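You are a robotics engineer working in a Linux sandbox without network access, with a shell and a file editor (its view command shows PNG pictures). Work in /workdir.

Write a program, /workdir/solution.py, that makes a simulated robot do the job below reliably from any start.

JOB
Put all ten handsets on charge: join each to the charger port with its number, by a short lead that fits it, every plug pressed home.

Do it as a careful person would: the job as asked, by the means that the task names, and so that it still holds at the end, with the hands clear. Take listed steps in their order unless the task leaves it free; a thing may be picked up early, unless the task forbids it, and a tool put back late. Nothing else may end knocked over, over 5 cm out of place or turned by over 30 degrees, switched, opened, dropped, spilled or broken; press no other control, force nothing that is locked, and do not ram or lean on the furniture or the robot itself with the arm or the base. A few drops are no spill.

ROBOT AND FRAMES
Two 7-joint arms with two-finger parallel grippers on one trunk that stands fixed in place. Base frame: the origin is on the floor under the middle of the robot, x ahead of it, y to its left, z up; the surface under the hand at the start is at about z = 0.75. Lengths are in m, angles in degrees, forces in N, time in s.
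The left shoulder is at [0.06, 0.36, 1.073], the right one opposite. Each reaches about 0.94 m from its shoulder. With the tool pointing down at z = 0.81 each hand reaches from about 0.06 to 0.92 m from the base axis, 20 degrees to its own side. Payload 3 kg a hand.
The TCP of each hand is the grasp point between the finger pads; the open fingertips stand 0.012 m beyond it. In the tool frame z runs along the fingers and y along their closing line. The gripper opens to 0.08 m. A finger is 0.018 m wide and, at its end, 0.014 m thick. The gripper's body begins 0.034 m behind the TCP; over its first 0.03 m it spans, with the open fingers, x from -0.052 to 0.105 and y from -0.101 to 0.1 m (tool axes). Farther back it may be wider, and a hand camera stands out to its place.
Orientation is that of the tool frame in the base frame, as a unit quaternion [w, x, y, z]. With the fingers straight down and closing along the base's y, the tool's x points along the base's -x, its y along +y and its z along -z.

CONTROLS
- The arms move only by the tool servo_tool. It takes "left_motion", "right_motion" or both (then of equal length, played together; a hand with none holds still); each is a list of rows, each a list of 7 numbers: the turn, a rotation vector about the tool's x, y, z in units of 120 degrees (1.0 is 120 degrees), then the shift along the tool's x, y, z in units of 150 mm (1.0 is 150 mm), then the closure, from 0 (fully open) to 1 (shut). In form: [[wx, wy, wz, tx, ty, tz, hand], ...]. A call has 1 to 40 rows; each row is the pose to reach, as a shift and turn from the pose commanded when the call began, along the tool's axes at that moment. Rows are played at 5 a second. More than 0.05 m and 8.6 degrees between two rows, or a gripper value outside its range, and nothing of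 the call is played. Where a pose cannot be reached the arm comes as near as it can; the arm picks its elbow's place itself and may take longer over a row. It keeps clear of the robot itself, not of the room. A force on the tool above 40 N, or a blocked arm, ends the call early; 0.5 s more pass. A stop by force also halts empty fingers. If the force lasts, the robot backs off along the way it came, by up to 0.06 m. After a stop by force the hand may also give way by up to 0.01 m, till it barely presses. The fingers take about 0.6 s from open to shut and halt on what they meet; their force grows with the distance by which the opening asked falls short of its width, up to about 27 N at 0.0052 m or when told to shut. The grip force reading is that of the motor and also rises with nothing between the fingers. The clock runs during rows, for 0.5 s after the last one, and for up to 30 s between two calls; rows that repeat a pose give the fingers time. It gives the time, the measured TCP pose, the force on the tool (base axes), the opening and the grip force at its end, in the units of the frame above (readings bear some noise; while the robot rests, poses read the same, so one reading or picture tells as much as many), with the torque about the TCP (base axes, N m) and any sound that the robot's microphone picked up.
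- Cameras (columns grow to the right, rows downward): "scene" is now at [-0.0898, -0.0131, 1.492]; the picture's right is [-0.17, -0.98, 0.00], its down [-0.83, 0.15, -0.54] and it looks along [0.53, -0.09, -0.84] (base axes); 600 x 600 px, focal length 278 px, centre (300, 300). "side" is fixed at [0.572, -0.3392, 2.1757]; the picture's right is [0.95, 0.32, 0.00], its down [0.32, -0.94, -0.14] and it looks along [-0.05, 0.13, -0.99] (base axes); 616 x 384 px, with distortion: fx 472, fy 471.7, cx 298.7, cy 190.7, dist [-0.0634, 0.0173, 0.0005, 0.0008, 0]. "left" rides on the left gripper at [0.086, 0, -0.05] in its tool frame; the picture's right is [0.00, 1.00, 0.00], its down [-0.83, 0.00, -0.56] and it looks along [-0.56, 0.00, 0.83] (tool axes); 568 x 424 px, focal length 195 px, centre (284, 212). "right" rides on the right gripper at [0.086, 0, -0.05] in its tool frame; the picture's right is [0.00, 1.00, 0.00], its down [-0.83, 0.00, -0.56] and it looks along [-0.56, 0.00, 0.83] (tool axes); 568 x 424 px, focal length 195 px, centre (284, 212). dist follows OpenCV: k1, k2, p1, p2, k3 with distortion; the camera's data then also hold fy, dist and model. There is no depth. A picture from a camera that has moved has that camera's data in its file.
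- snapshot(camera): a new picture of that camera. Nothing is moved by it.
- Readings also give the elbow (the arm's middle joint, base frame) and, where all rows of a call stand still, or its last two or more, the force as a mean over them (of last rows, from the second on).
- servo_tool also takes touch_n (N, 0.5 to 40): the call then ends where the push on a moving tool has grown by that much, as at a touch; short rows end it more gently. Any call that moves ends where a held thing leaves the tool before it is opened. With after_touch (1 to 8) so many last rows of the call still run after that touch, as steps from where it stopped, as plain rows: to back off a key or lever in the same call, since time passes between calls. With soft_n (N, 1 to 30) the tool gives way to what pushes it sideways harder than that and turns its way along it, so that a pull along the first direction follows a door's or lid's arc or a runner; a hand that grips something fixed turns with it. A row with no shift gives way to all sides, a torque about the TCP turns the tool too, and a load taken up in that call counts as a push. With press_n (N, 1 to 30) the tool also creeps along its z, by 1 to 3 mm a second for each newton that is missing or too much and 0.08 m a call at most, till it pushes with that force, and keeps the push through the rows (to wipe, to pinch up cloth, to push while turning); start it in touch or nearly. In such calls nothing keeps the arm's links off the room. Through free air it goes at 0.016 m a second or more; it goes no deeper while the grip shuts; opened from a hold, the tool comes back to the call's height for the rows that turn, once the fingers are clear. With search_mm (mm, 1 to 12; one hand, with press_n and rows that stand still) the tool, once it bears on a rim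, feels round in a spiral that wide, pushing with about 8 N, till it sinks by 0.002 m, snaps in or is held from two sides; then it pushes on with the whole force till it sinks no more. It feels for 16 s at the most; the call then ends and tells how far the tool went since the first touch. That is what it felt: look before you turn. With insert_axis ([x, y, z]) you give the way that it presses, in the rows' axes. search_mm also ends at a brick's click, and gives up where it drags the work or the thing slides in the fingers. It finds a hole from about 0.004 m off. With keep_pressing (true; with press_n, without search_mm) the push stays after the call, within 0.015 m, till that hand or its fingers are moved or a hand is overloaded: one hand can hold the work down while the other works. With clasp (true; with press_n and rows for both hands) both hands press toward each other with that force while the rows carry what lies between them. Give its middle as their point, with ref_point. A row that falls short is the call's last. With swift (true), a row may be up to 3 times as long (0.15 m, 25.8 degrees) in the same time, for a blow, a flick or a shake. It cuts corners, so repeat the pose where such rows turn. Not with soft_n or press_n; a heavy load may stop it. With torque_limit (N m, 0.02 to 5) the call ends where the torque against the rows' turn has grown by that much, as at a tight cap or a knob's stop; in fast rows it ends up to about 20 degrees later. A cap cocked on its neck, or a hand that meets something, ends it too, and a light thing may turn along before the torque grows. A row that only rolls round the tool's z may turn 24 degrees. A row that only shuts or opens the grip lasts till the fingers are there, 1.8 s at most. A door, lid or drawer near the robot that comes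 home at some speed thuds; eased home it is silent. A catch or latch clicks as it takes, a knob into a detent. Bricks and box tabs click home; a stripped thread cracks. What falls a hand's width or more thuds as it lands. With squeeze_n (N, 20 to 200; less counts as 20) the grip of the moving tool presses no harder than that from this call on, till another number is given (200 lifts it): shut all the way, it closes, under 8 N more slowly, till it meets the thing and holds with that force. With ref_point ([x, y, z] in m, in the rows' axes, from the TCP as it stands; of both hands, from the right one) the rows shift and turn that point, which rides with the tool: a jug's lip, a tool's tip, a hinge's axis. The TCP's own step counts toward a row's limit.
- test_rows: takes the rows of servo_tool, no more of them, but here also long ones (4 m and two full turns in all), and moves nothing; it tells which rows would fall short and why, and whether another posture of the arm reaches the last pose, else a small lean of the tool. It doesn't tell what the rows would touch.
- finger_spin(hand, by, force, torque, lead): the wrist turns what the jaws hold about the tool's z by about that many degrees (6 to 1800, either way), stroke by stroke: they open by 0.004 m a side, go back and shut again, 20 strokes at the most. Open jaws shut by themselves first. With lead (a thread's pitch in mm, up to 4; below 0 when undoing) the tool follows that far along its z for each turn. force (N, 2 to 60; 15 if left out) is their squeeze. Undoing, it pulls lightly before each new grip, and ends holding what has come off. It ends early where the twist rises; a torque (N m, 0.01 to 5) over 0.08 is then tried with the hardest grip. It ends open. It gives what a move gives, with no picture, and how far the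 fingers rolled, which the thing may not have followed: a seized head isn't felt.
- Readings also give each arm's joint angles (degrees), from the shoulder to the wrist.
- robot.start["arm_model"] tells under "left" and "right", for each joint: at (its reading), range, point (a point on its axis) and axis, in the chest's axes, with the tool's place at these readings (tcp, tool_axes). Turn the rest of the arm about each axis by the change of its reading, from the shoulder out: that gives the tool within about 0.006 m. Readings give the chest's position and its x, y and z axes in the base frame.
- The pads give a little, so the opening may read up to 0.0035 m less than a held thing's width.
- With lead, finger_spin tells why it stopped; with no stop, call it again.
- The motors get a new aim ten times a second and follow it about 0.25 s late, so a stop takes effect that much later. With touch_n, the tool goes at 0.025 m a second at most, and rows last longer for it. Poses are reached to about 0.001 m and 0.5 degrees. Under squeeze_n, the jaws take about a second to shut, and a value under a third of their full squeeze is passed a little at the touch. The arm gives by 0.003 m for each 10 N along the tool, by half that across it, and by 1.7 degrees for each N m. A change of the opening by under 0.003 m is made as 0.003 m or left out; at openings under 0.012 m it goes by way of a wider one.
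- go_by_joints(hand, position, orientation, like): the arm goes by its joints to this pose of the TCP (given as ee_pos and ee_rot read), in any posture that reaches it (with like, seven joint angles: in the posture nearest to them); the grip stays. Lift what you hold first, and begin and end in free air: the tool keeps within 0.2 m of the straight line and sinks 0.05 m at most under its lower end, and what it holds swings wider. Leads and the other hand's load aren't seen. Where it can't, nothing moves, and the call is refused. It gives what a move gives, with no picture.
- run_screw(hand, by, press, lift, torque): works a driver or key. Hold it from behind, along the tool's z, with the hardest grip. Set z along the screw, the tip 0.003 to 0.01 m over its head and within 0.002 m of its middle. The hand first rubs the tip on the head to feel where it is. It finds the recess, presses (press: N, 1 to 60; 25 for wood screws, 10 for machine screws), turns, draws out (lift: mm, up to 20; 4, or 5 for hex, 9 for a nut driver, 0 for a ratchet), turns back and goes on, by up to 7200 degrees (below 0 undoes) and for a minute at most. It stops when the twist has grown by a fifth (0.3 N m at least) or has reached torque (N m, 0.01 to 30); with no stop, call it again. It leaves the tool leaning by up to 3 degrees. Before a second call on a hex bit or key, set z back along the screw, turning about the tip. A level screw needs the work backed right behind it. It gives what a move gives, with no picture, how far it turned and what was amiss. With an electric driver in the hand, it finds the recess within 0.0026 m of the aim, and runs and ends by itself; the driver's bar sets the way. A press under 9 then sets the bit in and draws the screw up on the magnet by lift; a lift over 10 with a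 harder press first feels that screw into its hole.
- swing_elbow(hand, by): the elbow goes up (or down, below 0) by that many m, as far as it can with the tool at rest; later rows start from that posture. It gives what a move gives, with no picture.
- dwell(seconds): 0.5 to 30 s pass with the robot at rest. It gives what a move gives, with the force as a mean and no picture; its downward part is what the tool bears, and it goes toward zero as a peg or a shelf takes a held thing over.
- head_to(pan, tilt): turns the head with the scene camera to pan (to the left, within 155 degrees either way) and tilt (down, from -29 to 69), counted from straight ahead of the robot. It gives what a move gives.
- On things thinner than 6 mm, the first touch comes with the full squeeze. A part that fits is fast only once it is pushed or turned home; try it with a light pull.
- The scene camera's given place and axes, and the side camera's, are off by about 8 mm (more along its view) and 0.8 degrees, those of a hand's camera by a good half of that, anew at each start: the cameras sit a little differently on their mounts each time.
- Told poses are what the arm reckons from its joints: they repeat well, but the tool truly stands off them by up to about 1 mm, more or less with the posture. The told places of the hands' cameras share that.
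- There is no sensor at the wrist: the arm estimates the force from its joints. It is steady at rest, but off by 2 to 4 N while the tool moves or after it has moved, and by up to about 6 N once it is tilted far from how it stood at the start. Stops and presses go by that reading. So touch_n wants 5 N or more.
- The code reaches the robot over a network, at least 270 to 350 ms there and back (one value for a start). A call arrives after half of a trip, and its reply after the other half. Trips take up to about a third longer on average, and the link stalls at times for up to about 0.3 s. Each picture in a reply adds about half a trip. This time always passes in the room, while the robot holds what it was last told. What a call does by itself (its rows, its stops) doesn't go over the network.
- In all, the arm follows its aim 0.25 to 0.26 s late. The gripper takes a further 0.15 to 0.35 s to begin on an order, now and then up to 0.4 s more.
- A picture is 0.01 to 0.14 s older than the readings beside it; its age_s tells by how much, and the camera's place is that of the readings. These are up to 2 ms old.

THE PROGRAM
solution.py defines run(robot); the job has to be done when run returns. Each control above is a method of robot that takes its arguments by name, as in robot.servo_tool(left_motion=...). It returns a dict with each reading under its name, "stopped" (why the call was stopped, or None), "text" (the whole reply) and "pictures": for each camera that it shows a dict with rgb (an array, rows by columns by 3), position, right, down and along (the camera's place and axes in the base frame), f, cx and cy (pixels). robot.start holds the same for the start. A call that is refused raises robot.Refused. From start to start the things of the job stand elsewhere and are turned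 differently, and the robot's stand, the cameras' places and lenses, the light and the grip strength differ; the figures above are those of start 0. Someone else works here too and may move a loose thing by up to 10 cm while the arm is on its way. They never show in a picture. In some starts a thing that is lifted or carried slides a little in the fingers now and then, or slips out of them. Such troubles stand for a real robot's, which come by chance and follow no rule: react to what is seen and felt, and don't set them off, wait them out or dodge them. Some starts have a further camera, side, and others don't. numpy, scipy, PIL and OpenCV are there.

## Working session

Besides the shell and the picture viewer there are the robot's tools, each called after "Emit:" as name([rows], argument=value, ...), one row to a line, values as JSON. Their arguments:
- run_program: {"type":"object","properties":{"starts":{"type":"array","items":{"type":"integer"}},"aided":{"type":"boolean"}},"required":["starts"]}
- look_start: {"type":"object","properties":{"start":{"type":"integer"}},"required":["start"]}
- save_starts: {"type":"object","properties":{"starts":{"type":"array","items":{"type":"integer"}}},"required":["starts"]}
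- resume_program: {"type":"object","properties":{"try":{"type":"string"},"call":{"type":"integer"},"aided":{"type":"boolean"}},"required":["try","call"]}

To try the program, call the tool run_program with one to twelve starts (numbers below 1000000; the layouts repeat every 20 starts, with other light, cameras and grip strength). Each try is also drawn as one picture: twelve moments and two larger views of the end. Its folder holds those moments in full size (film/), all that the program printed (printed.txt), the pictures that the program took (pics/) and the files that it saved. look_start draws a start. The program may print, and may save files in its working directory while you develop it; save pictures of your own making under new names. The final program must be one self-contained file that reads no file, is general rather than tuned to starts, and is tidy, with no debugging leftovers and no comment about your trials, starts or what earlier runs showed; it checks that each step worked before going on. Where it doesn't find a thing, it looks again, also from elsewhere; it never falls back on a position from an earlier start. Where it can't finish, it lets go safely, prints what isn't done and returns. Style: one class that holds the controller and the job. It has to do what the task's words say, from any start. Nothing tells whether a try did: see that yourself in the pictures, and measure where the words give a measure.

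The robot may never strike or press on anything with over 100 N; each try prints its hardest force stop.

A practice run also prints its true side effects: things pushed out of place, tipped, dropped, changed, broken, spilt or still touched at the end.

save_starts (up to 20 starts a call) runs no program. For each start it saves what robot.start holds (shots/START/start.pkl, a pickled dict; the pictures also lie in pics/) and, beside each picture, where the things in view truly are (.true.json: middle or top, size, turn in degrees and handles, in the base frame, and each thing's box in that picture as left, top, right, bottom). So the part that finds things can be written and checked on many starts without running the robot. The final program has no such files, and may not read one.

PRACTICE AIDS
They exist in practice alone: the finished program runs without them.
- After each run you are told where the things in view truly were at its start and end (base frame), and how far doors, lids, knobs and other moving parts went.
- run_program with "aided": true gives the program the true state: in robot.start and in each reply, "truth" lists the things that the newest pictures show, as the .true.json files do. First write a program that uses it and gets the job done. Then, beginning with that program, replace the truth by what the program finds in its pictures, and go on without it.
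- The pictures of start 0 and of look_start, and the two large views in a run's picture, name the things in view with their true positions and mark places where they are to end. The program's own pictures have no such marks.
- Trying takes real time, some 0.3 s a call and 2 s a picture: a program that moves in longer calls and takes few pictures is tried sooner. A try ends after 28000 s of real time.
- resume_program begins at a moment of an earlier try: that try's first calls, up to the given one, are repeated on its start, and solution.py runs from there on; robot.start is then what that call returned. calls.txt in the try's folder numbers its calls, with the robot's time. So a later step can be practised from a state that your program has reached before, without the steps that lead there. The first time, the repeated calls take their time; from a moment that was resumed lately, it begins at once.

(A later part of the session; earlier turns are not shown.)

```bash
cd /workdir && cat src/c_kin.py src/d_ctl.py
```

```text
# ---------------------------------------------------------------- arms

HAND_POINTS = np.vstack([box_points(*box) for box in HAND_BOXES])
FINGER_POINTS = grid([-0.009, 0.009], np.array([-0.016, 0, 0, 0.016]) + np.repeat([-1, 1], 2) * PINCH / 2,
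                     [-0.03, -0.01, 0.012])


def arm_chain(model, chest, side):
    axes = np.array(model['axis'], float)
    return Thing(side=side, at=np.radians(model['at']), limits=np.array(model['range'], float),
                 points=np.array(model['point']) + chest, axes=axes / np.linalg.norm(axes, axis=1)[:, None],
                 tcp=np.array(model['tcp']) + chest, R=np.array(model['tool_axes'], float).T)


def forward(arm, q):
    """The tool's pose, and each joint's point and axis, at the joint angles q (radians)."""
    R, t, points, axes = np.eye(3), np.zeros(3), [], []
    for point, axis, change in zip(arm.points, arm.axes, q - arm.at):
        points.append(R @ point + t)
        axes.append(R @ axis)
        R = R @ cv2.Rodrigues(axis * change)[0]
        t = points[-1] - R @ point
    return R @ arm.tcp + t, R @ arm.R, np.array(points), np.array(axes)


def swing(arm, p):
    """How far the arm is swung toward the other one when its tool is at p, in degrees."""
    return np.degrees(np.arctan2(arm.side * (arm.points[0, 1] - p[1]), p[0] - arm.points[0, 0]))


def tilt_and_yaw(arm, pose):
    """The tool's tilt (a rotation vector) and its camera's heading, wound the way that the wrist must wind."""
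    p, R = pose
    tilt = Rotation.align_vectors([R[:, 2]], [-Z])[0]
    x, y, _ = tilt.inv().apply(R[:, 0])
    return np.r_[tilt.as_rotvec(), wound(np.degrees(np.arctan2(y, x)), arm.side * (135 - swing(arm, p)))]


def posture(arm, pose):
    """The elbow-up joint angles (degrees) and joint points for a tool pose, or None where there are none."""
    p, R = pose
    swung = swing(arm, p)
    q = np.radians([0.8 * swung, 0, 0.2 * swung, 130, 0, 55, arm.side * tilt_and_yaw(arm, pose)[3] - 180 + swung])
    for _ in range(25):
        tcp, axes_now, points, axes = forward(arm, q)
        miss = np.r_[p - tcp, 0.3 * cv2.Rodrigues(R @ axes_now.T)[0].ravel()]
        if np.linalg.norm(miss) < 5e-4:
            return wound(np.degrees(q), arm.limits.mean(1)), points
        J = np.vstack([np.cross(axes, tcp - points).T, 0.3 * axes.T])
        step = J.T @ np.linalg.solve(J @ J.T + 2e-4 * np.eye(6), miss)
        q = q + step * min(1, 0.4 / np.abs(step).max())
    return None


def route(arm, start, via, end, step=0.046):
    """Evenly spaced poses from start through the points via to end, turning the way that the wrist allows."""
    points = np.array([start[0], *via, end[0]])
    gone = np.r_[0, np.cumsum(np.linalg.norm(np.diff(points, axis=0), axis=1))]
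    first, last = tilt_and_yaw(arm, start), tilt_and_yaw(arm, end)
    degrees = np.linalg.norm(np.r_[np.degrees(last - first)[:3], last[3] - first[3]])
    way = []
    for share in np.linspace(0, 1, int(max(gone[-1] / step, degrees / 7.6)) + 2)[1:]:
        *tilt, yaw = first + (last - first) * share
        way.append((np.array([np.interp(share * gone[-1], gone, column) for column in points.T]),
                    Rotation.from_rotvec(tilt).as_matrix() @ tool(yaw)))
    return way


class Setback(Exception):
    """A step didn't work; the job may try it again."""


class ChargingJob:
    """The controller of both arms, and the job that they do."""

    def __init__(self, robot):
        self.robot = robot
        self.state = dict(robot.start)
        chest = np.array(self.state['chest position'])
        self.arms = {hand: arm_chain(self.state['arm_model'][hand], chest, SIDE[hand]) for hand in HANDS}
        self.opening = {hand: OPEN for hand in HANDS}
        self.held = {hand: None for hand in HANDS}
        self.mount = {hand: np.zeros(6) for hand in HANDS}      # each camera's true place, less the told one
        self.origin, self.yaw = np.zeros(3), 0.0                # of the station's frame
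        self.slots = []
        self.loose = {}                                         # plugs by the zone that they were last seen in
        self.changed = set(ZONES)                               # zones that want a new look

    # ------------------------------------------------------------ controller

    def call(self, control, **arguments):
        reply = getattr(self.robot, control)(**arguments)
        self.state.update(reply)
        return reply

    def pose(self, hand):
        w, x, y, z = self.state[hand + '_ee_rot']
        return np.array(self.state[hand + '_ee_pos'], float), Rotation.from_quat([x, y, z, w]).as_matrix()

    def width(self, hand):
        return self.state[hand + '_gripper_width']

    def row(self, hand, p, R):
        p0, R0 = self.pose(hand)
        spin = np.degrees(Rotation.from_matrix(R0.T @ R).as_rotvec()) / 120
        return [float(v) for v in (*spin, *(R0.T @ (p - p0) / 0.15), 1 - self.opening[hand] / OPEN)]

    def trace(self, hand, way):
        """One pose for each row along straight lines through the poses of way."""
        poses = [self.pose(hand)]
        for p, R, *slow in way:
            p0, R0 = poses[-1]
            spin = Rotation.from_matrix(R0.T @ R).as_rotvec()
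            count = int(max(np.linalg.norm(p - p0) / min([0.047, *slow]), angle_between(R0, R) / 8.3)) + 1
            poses += [(p0 + (p - p0) * i / count, R0 @ Rotation.from_rotvec(spin * i / count).as_matrix())
                      for i in range(1, count + 1)]
        return poses[1:]

    def move(self, ways):
        """Move each hand through its poses (p, R), or (p, R, length of a row) for a slower stretch."""
        traces = {hand: self.trace(hand, way) for hand, way in ways.items()}
        length = max(map(len, traces.values()))
        traces = {hand: poses + poses[-1:] * (length - len(poses)) for hand, poses in traces.items()}
        while length:
            count = min(length, 40)
            for hand, poses in traces.items():
                turned = [angle_between(self.pose(hand)[1], R) > 160 for _, R in poses[:count]]
                count = max(1, turned.index(True)) if any(turned) else count
            reply = self.call('servo_tool', **{hand + '_motion': [self.row(hand, *pose) for pose in poses[:count]]
                                               for hand, poses in traces.items()})
            if reply['stopped']:
                raise Setback(reply['stopped'])
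            for hand, poses in traces.items():
                (p, R), (aim, aimed) = self.pose(hand), poses[count - 1]
                if np.linalg.norm(p - aim) > 0.02 or angle_between(R, aimed) > 6:
                    raise Setback(f'the {hand} hand fell short of its aim')
            traces, length = {hand: poses[count:] for hand, poses in traces.items()}, length - count

    def grip(self, hand, opening):
        self.opening[hand] = opening
        self.move({hand: [self.pose(hand)]})
        return self.width(hand)

    def within_reach(self, hand, pose):
        """The pose, or the nearest one that the arm can take toward the middle of its reach."""
        outward = (pose[0] - self.arms[hand].points[0]) * [1, 1, 0]
        poses = ((pose[0] + (0.5 * unit(outward) - outward) * share, pose[1]) for share in np.arange(0, 0.7, 0.05))
        return next((near for near in poses if self.strain(hand, near) < 0.6), pose)

    def above(self, hand, pose):
        """The poses that lead up from this one to where the hand is over everything, with room to turn."""
        u, v, z = self.local(pose[0])
        top = self.within_reach(hand, (self.place(u, v, max(z, HIGH)), pose[1]))
        u, v, z = self.local(top[0])
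        poses = [pose, top, (self.place(min(u, BACK - 0.14), max(v, RIGHT + 0.14), z), pose[1])]
        return [pose] + [now for before, now in zip(poses, poses[1:]) if np.linalg.norm(now[0] - before[0]) > 0.01]

    def way_to(self, hand, pose):
        """The way of an empty hand to a pose: up, over everything, and down."""
        rise, descent = self.above(hand, self.pose(hand)), self.above(hand, pose)[::-1]
        return rise[1:] + route(self.arms[hand], rise[-1], [], descent[0]) + descent[1:]

    def swing_to(self, hand, pose):
        """Go to a pose through free air by the joints, which also brings the elbow up."""
        found = posture(self.arms[hand], pose)
        x, y, z, w = Rotation.from_matrix(pose[1]).as_quat().tolist()
        try:
            reply = self.call('go_by_joints', hand=hand, position=pose[0].tolist(), orientation=[w, x, y, z],
                              **({'like': found[0].tolist()} if found else {}))
            if reply['stopped']:
                raise Setback(reply['stopped'])
        except self.robot.Refused:
            self.move({hand: route(self.arms[hand], self.pose(hand), [], pose)})

    def park(self, hand):
        pose = np.array([0.36, SIDE[hand] * 0.4, 1.4]), tool(SIDE[hand] * 130)
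        if np.linalg.norm(self.pose(hand)[0] - pose[0]) > 0.03:
            rise = self.above(hand, self.pose(hand))[1:]
            if rise:
                self.move({hand: rise})
            self.swing_to(hand, pose)

    def travel(self, hand, pose):
        self.park(OTHER[hand])
        self.move({hand: self.way_to(hand, pose)})

    def look(self, hand):
        picture = self.call('snapshot', camera=hand)['pictures'][hand]
        told = np.array(picture['position']), np.column_stack([picture['right'], picture['down'], picture['along']])
        view = remounted(Thing(rgb=picture['rgb'], f=picture['f'], c=np.array([picture['cx'], picture['cy']]) - 0.5,
                               told=told, hand=hand, tool=self.pose(hand)), self.mount[hand])
        p, R = view.tool
        fingertips = project(view, p + R @ [0.011, 0, 0.013])[1]
        view.clear = np.zeros(view.rgb.shape[:2], np.uint8)
        view.clear[2:int(fingertips) - 2, 2:-2] = 1
        return view

    # ------------------------------------------------------------ the station

    def place(self, u, v, z):
        """A point of the station's frame, in the base frame."""
        return self.origin + heading(self.yaw) * u + heading(self.yaw + 90) * v + Z * z

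    def local(self, points):
        return (points - self.origin) @ np.column_stack([heading(self.yaw), heading(self.yaw + 90), Z])

    def sight_pads(self):
        """Where each camera sees its own finger pads, held up before the wall."""
        sightings = {}
        for x, z, lean in ((0.36, 1.33, 0), (0.4, 1.4, 20), (0.33, 1.25, -15)):
            hands = [hand for hand in HANDS if hand not in sightings]
            if hands:
                self.move({hand: self.way_to(hand, (np.array([x, SIDE[hand] * 0.36, z]), tool(SIDE[hand] * 180, lean)))
                           for hand in hands})
            for hand in hands:
                view = self.look(hand)
                pixels = find_pads(view.rgb)
                if pixels is not None:
                    sightings[hand] = view, pixels
        return list(sightings.values())

    def calibrate(self, pads, ports):
        """Fit the cameras' mounts and the station's frame to the sightings of pads and ports."""
        def misses(x):
            mounts = dict(zip(HANDS, x[3:].reshape(2, 6)))
            row = np.c_[placed(x[None, :3], port_row())[0], np.full(COUNT, PORT_Z)]
            parts = [mount / MOUNT_SPREAD for mount in mounts.values()]
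            parts += [(project(remounted(view, mounts[view.hand]), view.tool[0] + PADS_AT @ view.tool[1].T) - pixels) / 0.4
                      for view, pixels in pads]
            parts += [(project(remounted(view, mounts[view.hand]), row[indices]) - pixels) / 0.5
                      for view, indices, pixels in ports]
            return np.concatenate([part.ravel() for part in parts])

        x = np.r_[self.origin[:2], self.yaw, self.mount['left'], self.mount['right']]
        x = least_squares(misses, x, loss='soft_l1', x_scale=np.r_[0.01, 0.01, 1, MOUNT_SPREAD, MOUNT_SPREAD]).x
        self.origin, self.yaw, self.mount = np.r_[x[:2], 0], x[2], dict(zip(HANDS, x[3:].reshape(2, 6)))

    def locate_charger(self):
        for hand, eye in (('right', (0.42, -0.12, 1.15)), ('left', (0.4, -0.05, 1.18)), ('right', (0.46, -0.22, 1.2))):
            self.travel(hand, self.within_reach(hand, camera_pose(eye, 180, -20)))
            rough = find_charger(self.look(hand))
            if rough is not None:
                self.origin, self.yaw = np.r_[rough[:2], 0], rough[2]
                return
        raise Setback('the charger was not found')

    def survey(self):
        """Find the station, its ports and the handsets' sockets, and true up the cameras on the way."""
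        pads = self.sight_pads()
        self.calibrate(pads, [])
        self.locate_charger()
        views, ports = [], []
        for hand in ('right', 'left'):
            side = SIDE[hand]
            for v, yaw in ((-0.11, 180), (0, 180), (0, 110), (0.12, 180)):
                self.park(OTHER[hand])
                pose = self.within_reach(hand, camera_pose(self.place(0.03, side * v, 1.025), side * yaw, -15))
                self.move({hand: [pose] if views and views[-1].hand == hand else self.way_to(hand, pose)})
                view = self.look(hand)
                near = [(i, p) for i, p in find_ports(view, np.r_[self.origin[:2], self.yaw]) if abs(p - view.p)[1] < 0.16]
                if len(near) > 3:
                    ports.append((view, [i for i, _ in near], project(view, [p for _, p in near])))
                views.append(view)
        if len({i for _, indices, _ in ports for i in indices}) < COUNT:
            raise Setback('not all ports were found')
        self.calibrate(pads, ports)
        views = [remounted(view, self.mount[view.hand]) for view in views]
        self.slots = [self.find_slot(views, index, v) for index, (_, v) in enumerate(port_row())]

    def find_slot(self, views, index, v):
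        """A port, the socket of the handset with its number, and the colour of the lead that fits that socket."""
        about, options = self.place(SOCKET_BACK, v, 0), []
        for colour in COLOURS:
            holes = [best_hole(hole_plan(view, about - 0.02, about + 0.02, SOCKET_Z[colour], colour), about, 0.005)
                     for view in views if abs(view.p - about)[1] < 0.11]
            holes = [(point, score) for point, score in holes if score > 0.2]
            if holes:
                options.append((sum(score for _, score in holes), colour, np.median([p for p, _ in holes], 0)))
        if not options:
            raise Setback(f'the socket of handset {index + 1} was not found')
        _, colour, socket = max(options, key=lambda option: option[0])
        return Thing(number=index + 1, v=v, port=self.place(0, v, PORT_Z), socket=socket, colour=colour, ends_in=0)
```

```bash
cd /workdir && cat src/e_job.py
```

```text
    # ------------------------------------------------------------ finding and taking plugs

    def plugs_in(self, view, low, high, shapes):
        """The plugs that a view shows on the bench between two corners (u, v)."""
        corners = np.array([self.place(u, v, 0) for u in (low[0], high[0]) for v in (low[1], high[1])])
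        plan = plan_view(view, corners.min(0), corners.max(0), TABLE + 0.004, 0.001)
        points = self.local(plan.points.reshape(-1, 3))
        bench = (points[:, 0] > FRONT) & (points[:, 0] < BACK) & (points[:, 1] > RIGHT) & (points[:, 1] < LEFT)
        bench &= ~hidden(self.local(view.p), points, np.vstack([STATION, STANDING_PLUGS]))
        plan.seen &= bench.reshape(plan.seen.shape)
        if plan.seen.mean() < 0.05:
            return []
        mark_leads(plan)
        return [plug for plug in find_plugs(plan, shapes) if plug.score > (0.66 if plug.on_edge else 0.6)]

    def scan(self, zone):
        hand, (u, v, z), lean, low, high = ZONES[zone]
        self.opening[hand] = PINCH
        self.travel(hand, self.within_reach(hand, camera_pose(self.place(u, v, z), 180, lean)))
        self.loose[zone] = self.plugs_in(self.look(hand), low, high, shapes_of(COLOURS))
        self.changed.discard(zone)
        return self.loose[zone]

    def disturb(self, point):
        """Note that leads near this point may have been moved."""
        spot = self.local(point)[:2]
        self.changed |= {zone for zone, (*_, low, high) in ZONES.items()
                         if (spot > np.array(low) - 0.06).all() and (spot < np.array(high) + 0.06).all()}

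    def look_closely(self, hand, plug, pose):
        """Bring the hand over pose and find the plug anew from there."""
        self.opening[hand] = PINCH
        self.travel(hand, raised(pose, 0.075))
        spot = self.local(plug.middle)[:2]
        plugs = self.plugs_in(self.look(hand), spot - 0.09, spot + 0.09, shapes_of([plug.colour]))
        plugs = [p for p in plugs if np.linalg.norm(p.middle - plug.middle) < 0.015]
        if not plugs:
            raise Setback('the plug is not where it was seen')
        return plugs[0]

    def strain(self, hand, pose):
        """0 for a pose that the arm takes with ease, more near a joint's end, infinite out of reach."""
        found = posture(self.arms[hand], pose)
        if found is None or gap(self.local(found[1][3:6]), WALLS) < 0.075:
            return np.inf
        q, limits = found[0], self.arms[hand].limits
        spare = np.minimum(q - limits[:, 0], limits[:, 1] - q) - [0, 0, 0, 5, 0, 0, 0]
        spare = min(spare.min(), q[3] - 22)
        return np.inf if spare < 3 else max(0, 12 - spare) / 10

    def trouble(self, hand, pose, top):
        """How awkward it is to bring a hand straight down to pose from the height top; infinite where it can't."""
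        p, R = pose
        body, fingers = (self.local(p + points @ R.T) for points in (HAND_POINTS, FINGER_POINTS))
        fixed = np.vstack([STATION, WALLS])
        if body[:, 2].min() < TABLE + 0.01 or gap(body, fixed) < 0.008 or gap(fingers, fixed) < 0.004:
            return np.inf
        loops = np.reshape([[[-0.012, slot.v - 0.012, 0], [0.09, slot.v + 0.012, 0.98]]
                            for slot in self.slots if slot.ends_in], (-1, 2, 3))
        room = gap(body, loops)
        if room < 0:
            return np.inf
        return max(0, 0.04 - room) / 0.02 + max(self.strain(hand, at_height(pose, z)) for z in (p[2], 0.87, top))

    def plan_pick(self, hand, plug, top):
        """The cost and pose of the grip that a plug can be passed on from: the front of its body, camera ahead."""
        options = []
        for skew in (0, -12, 12, -24, 24):
            point = plug.face + heading(plug.yaw + skew) * GRIP_AHEAD
            pose = pinch_pose(point, plug.yaw + skew, 0)
            options.append((abs(skew) / 12 + clutter(plug.plan, pose, 0.011) + self.trouble(hand, pose, top), pose))
        return min(options, key=lambda option: option[0])

    def plan_pinch(self, hands, plug, top, near=None):
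        """The cheapest of all grips on a plug or its cable: (cost, hand, pose, yaw of the camera from the tip)."""
        spots = [(0 if plug.kind == 'wide' else 3, plug.middle, plug.yaw, 0.011)]
        spots += [(3 + 0.05 * i, np.r_[plug.cable[i, :2], 0], plug.cable[i, 2] + 180, 0.005)
                  for i in range(3, len(plug.cable) - 2, 3)]
        options = []
        for cost, point, yaw, half in spots:
            for side, skew, lean in grid([0, 180], [0, -20, 20, -40, 40], [0, -15, 15, -28]):
                pose = pinch_pose(point, yaw + side + skew, lean)
                change = 0 if near is None else angle_between(near[1], pose[1]) / 30
                options.append((cost + (skew / 25) ** 2 + abs(lean) / 25 + change, pose, half, side))
        best = np.inf, None, None, 0
        for cost, pose, half, side in sorted(options, key=lambda option: option[0]):
            if cost >= best[0]:
                break
            cost += clutter(plug.plan, pose, half)
            for hand in hands if cost < best[0] else ():
                total = cost + self.trouble(hand, pose, top) + (SIDE[hand] * self.local(pose[0])[1] < 0) * 0.3
                best = min(best, (total, hand, pose, side), key=lambda option: option[0])
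        return best

    def pinch(self, hand, pose):
        """Lower the hand to a grip on the bench, and shut it."""
        self.move({hand: [at_height(pose, self.pose(hand)[0][2]), (*raised(pose, 0.012), 0.025)]})
        self.move({hand: [(*raised(pose, 0.003), 0.005), (*pose, 0.002)]})
        if self.grip(hand, 0) < 0.0012:
            raise Setback('the fingers shut on nothing')

    def pick(self, hand, plug, top):
        """Take a plug by the front of its body, ready to be passed on."""
        kind = plug.kind
        plug = self.look_closely(hand, plug, self.plan_pick(hand, plug, top)[1])
        cost, pose = self.plan_pick(hand, plug, top)
        if cost == np.inf:
            raise Setback('the plug cannot be reached as it lies')
        self.pinch(hand, pose)
        _, width, thick, *_ = PLUGS[kind]
        by_edges = self.width(hand) > (width + thick) / 2 - 0.0006
        p, R = self.pose(hand)
        face = np.array([R[:, 0] @ (plug.face - p), 0, p[2] - TABLE - (thick if by_edges else width) / 2])
        self.held[hand] = Thing(kind=kind, face=face, along=X, by_edges=by_edges, width=self.width(hand))
        if abs(self.width(hand) + 0.0006 - (width if by_edges else thick)) > 0.0015:
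            raise Setback('the fingers hold something else')

    def check_hold(self, hand):
        if abs(self.width(hand) - self.held[hand].width) > 0.0015:
            raise Setback('the plug has slipped')

    # ------------------------------------------------------------ carrying leads

    def way_to_front(self, hand, pose):
        """The way of a hand that lifts a lead and brings it round the station to a pose in front of it."""
        p, R = self.pose(hand)
        u, v, _ = self.local(p)
        start, via = at_height((p, R), CARRY), []
        if u > -0.06:
            aside = np.sign(v) * max(abs(v), 0.29)
            start = self.place(u, aside, CARRY), R
            via = [self.place(-0.1, aside, CARRY)]
        return [(*raised((p, R), 0.03), 0.015), (*start, 0.035)] + route(self.arms[hand], start, via, pose, 0.035)

    def fetch(self, plug):
        """Bring a lead to the front of the station and lay it down along the charger, the held end foremost."""
        _, hand, pose, _ = self.plan_pinch(HANDS, plug, CARRY)
        plug = self.look_closely(hand, plug, self.viewpoint(plug, pose))
        cost, _, pose, side = self.plan_pinch([hand], plug, CARRY, pose)
        if cost == np.inf:
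            raise Setback('the lead cannot be reached as it lies')
        lean = np.degrees(np.arcsin(-pose[1][2, 0]))
        spots = [(self.place(-0.135, v, 0), self.yaw + yaw) for v in (-0.04, 0.02, 0.08, 0.14) for yaw in (265, 245, 290)]
        ends = [pinch_pose(point, yaw + side, lean) for point, yaw in spots]
        starts = [(self.place(-0.11, self.local(p)[1] + 0.2, CARRY - 0.03), R) for p, R in ends]
        costs = [self.trouble(hand, end, 0.9) + self.strain(hand, start)
                 + self.trouble('right', pinch_pose(point + heading(yaw) * 0.03, yaw, 0), CARRY)
                 for start, end, (point, yaw) in zip(starts, ends, spots)]
        start, end = starts[np.argmin(costs)], ends[np.argmin(costs)]
        self.pinch(hand, pose)
        self.move({hand: self.way_to_front(hand, start)})
        self.move({hand: [(*raised(end, 0.015), 0.03), (*raised(end, 0.001), 0.005)]})
        self.grip(hand, PINCH)

    def viewpoint(self, plug, pose):
        return pose

    def take_lead(self, colour):
        """End with the wide plug of a lead of this colour in the right hand."""
        for _ in range(8):
            zone, plug = self.choose_plug(colour)
            self.disturb(plug.middle)
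            if plug.kind == 'wide' and not plug.on_edge and self.plan_pick('right', plug, CARRY)[0] < 3:
                return self.pick('right', plug, CARRY)
            self.fetch(plug)
            self.changed.add('front')
        raise Setback('no lead could be laid ready')

    def choose_plug(self, colour):
        """The foremost plug of this colour that a hand can get at, from a fresh look."""
        for _ in range(2 * len(ZONES)):
            seen = [(self.local(plug.middle)[0] + 0.5 * (plug.kind != 'wide' or plug.on_edge) - 0.1 * (zone == 'front'),
                     zone, plug) for zone, plugs in self.loose.items() for plug in plugs if plug.colour == colour]
            seen += [(ZONES[zone][3][0] - 0.1, zone, None) for zone in self.changed if zone == 'front' or zone not in self.loose]
            for _, zone, plug in sorted(seen, key=lambda entry: entry[0]):
                if zone in self.changed:
                    self.scan(zone)
                    break
                if self.plan_pinch(HANDS, plug, CARRY)[0] < np.inf:
                    return zone, plug
            else:
                self.loose, self.changed = {}, set(ZONES)
        raise Setback(f'no loose {colour} lead was found')

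    # ------------------------------------------------------------ plugging in

    def hand_over(self, giver, point, camera, lean, way):
        """Pass the plug to the other hand, whose fingers then lie along it. That hand comes in from its back,
        so that the cable leaves it on the camera's side."""
        taker, held = OTHER[giver], self.held[giver]
        along, up = unit([0, SIDE[giver], -1]), unit([0, SIDE[giver], 1])
        R = frame(-up, along)
        self.move({giver: way(giver, (point - R @ held.face, R))})
        self.check_hold(giver)
        camera, aside = (-up, 0.02) if camera is None else (camera, 0.045)
        S = frame(along * np.cos(np.radians(lean)) - camera * np.sin(np.radians(lean)), camera)
        behind = PLUGS[held.kind][0] / 2
        p, R = self.pose(giver)
        take = p + R @ held.face - along * behind - S[:, 2] * 0.012
        self.opening[taker] = PINCH
        waiting = take - along * 0.09 - camera * aside, S
        self.swing_to(taker, at_height(waiting, max(waiting[0][2], HIGH)))
        self.move({taker: [waiting, (take - along * 0.012 - camera * aside, S, 0.025), (take - along * 0.012, S, 0.012)]})
        self.move({taker: [(take, S, 0.005)]})
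        self.check_hold(giver)
        width = self.grip(taker, 0)
        _, edges, flats, *_ = PLUGS[held.kind]
        if min(abs(width + 0.0006 - edges), abs(width + 0.0006 - flats)) > 0.0012:
            raise Setback('the plug was not taken over')
        (p, R), (q, S) = self.pose(giver), self.pose(taker)
        self.held[taker] = Thing(kind=held.kind, face=S.T @ (p + R @ held.face - q) * [1, 0, 1],
                                 along=unit(S.T @ R[:, 0] * [1, 0, 1]), width=width,
                                 by_edges=width > (edges + flats) / 2 - 0.0006)
        self.held[giver] = None
        self.grip(giver, PINCH)
        away = p + along * 0.03 + up * 0.12, R
        self.move({giver: [(p + along * 0.015 + up * 0.01, R, 0.015)] + self.above(giver, away)})
        self.check_hold(taker)
        self.park(giver)

    def upright(self, hand, face, yaw):
        """The pose that holds the plug tip down, with its face at this point and the camera toward yaw."""
        held = self.held[hand]
        R = tool(self.yaw + yaw, np.degrees(np.arctan2(held.along[0], held.along[2])))
        return face - R @ held.face, R

    def press_home(self, hand, hole, yaw):
        """Feel the held plug into the hole under it and press it till it snaps."""
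        tip = PLUGS[self.held[hand].kind][3]
        for _ in range(3):
            self.check_hold(hand)
            self.move({hand: [(*self.upright(hand, hole + Z * (tip + 0.004), yaw), 0.006)]})
            rows = [self.row(hand, *self.pose(hand))] * 10
            reply = self.call('servo_tool', **{hand + '_motion': rows}, press_n=15, search_mm=5,
                              insert_axis=(-self.pose(hand)[1][2]).tolist())
            if 'snap' in reply['text']:
                return
        raise Setback('the plug did not go home')

    def plug_in_wide(self, slot):
        self.take_lead(slot.colour)
        point = np.array([min(0.4, self.place(-0.09, 0, 0)[0]), 0, CARRY - 0.03])
        self.hand_over('right', point, -X, 20, self.way_to_front)
        start = self.upright('left', self.place(-0.09, slot.v + 0.16, 1.02), 180)
        self.move({'left': route(self.arms['left'], self.pose('left'), [], start, 0.03)})
        self.move({'left': [(*self.upright('left', self.place(-0.04, slot.v + 0.01, 0.82), 180), 0.025),
                            (*self.upright('left', slot.port + Z * 0.02, 180), 0.015)]})
        self.press_home('left', slot.port, 180)
        slot.ends_in, self.held['left'] = 1, None
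        self.grip('left', 0.024)
        p, R = self.pose('left')
        self.move({'left': [(p - R[:, 2] * 0.04, R, 0.015), (p - R[:, 2] * 0.2, R, 0.03)]})

    def find_free_end(self, slot):
        for u, v in ((-0.12, 0.1), (-0.12, -0.03), (-0.1, 0.2)):
            self.travel('left', self.within_reach('left', camera_pose(self.place(u, slot.v + v, 1.03), 180, -20)))
            plugs = self.plugs_in(self.look('left'), (FRONT, slot.v - 0.25), (0.05, slot.v + 0.3),
                                  shapes_of([slot.colour], wide=False))
            known = [plug for plugs in self.loose.values() for plug in plugs]
            plugs = [p for p in plugs if all(np.linalg.norm(p.middle - k.middle) > 0.006 for k in known)]
            if plugs:
                return plugs[0]
        raise Setback('the free end was not found')

    def plug_in_small(self, slot):
        self.pick('left', self.find_free_end(slot), 0.9)
        crosswise = slot.colour == 'white' and self.held['left'].by_edges

        def way(hand, pose):
            start = raised(self.pose(hand), 0.04)
            return [(*start, 0.015)] + route(self.arms[hand], start, [], pose, 0.03)

        self.hand_over('left', self.place(-0.12, slot.v + 0.1, 0.88), X if crosswise else None, 0, way)
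        over = self.upright('right', self.place(-0.03, slot.v + 0.04, 0.93), 240)
        end = self.upright('right', np.r_[slot.socket[:2], 0.93], 180)
        arm = self.arms['right']
        self.move({'right': route(arm, self.pose('right'), [], over, 0.03) + route(arm, over, [], end, 0.03)})
        self.press_home('right', slot.socket, 180)
        slot.ends_in, self.held['right'] = 2, None
        self.grip('right', 0.022)
        p, R = self.pose('right')
        back = p - R[:, 0] * 0.035 + Z * 0.005
        self.move({'right': [(back, R, 0.012), (back - R[:, 0] * 0.02 + Z * 0.12, R, 0.025)]})

    # ------------------------------------------------------------ the job

    def set_down(self, hand, slot):
        """Lay what the hand holds on the bench in front of the charger."""
        p, R = self.pose(hand)
        held, arm = self.held[hand], self.arms[hand]
        point, yaw = ((self.place(-0.135, slot.v + 0.16, TABLE + 0.012), 110) if slot.ends_in
                      else (self.place(-0.135, 0.04, TABLE + 0.012), 250))
        if held and held.along[2] > 0.5:
            end = self.upright(hand, point, 250 if slot.ends_in else 180)
        else:
            end = raised(pinch_pose(point, self.yaw + yaw, 0), 0.004)
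        start = raised((p, R), 0.03)
        if slot.ends_in:
            way = [(*start, 0.01)] + route(arm, start, [self.place(-0.06, slot.v + 0.06, 0.94)] * (p[2] > 0.9),
                                           raised(end, 0.05), 0.025)
        else:
            way = self.way_to_front(hand, (self.place(-0.11, 0.24, CARRY - 0.03), end[1]))
        self.move({hand: way + [(*raised(end, 0.015), 0.03), (*end, 0.005)]})

    def recover(self, slot):
        """After a setback: put down what is held, and take both hands out of the way."""
        for hand in sorted(HANDS, key=lambda hand: self.held[hand] is not None):
            try:
                if self.opening[hand] == 0 and self.width(hand) > 0.001 and self.pose(hand)[0][2] > TABLE + 0.03:
                    if self.held[hand] or not self.held[OTHER[hand]]:
                        self.set_down(hand, slot)
            except Setback:
                pass
            self.held[hand] = None
            self.grip(hand, 0.024)
            p, R = self.pose(hand)
            if p[2] < 1.3:
                self.move({hand: [(p - R[:, 2] * 0.07, R, 0.02)]})
            self.park(hand)
        self.changed = set(ZONES)

    def order(self):
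        """From the right, but each handset after the lower ones near it: its plug would be in the hand's way."""
        waiting, order = self.slots[::-1], []
        while waiting:
            order.append(next(slot for slot in waiting if not any(
                abs(other.number - slot.number) <= 2 and other.socket[2] < slot.socket[2] - 0.01 for other in waiting)))
            waiting = [slot for slot in waiting if slot is not order[-1]]
        return order

    def connect(self, slot):
        for _ in range(4):
            try:
                if slot.ends_in == 0:
                    self.plug_in_wide(slot)
                if slot.ends_in == 1:
                    self.plug_in_small(slot)
                return
            except Setback as setback:
                print(f'handset {slot.number}: {setback}')
                self.recover(slot)
```

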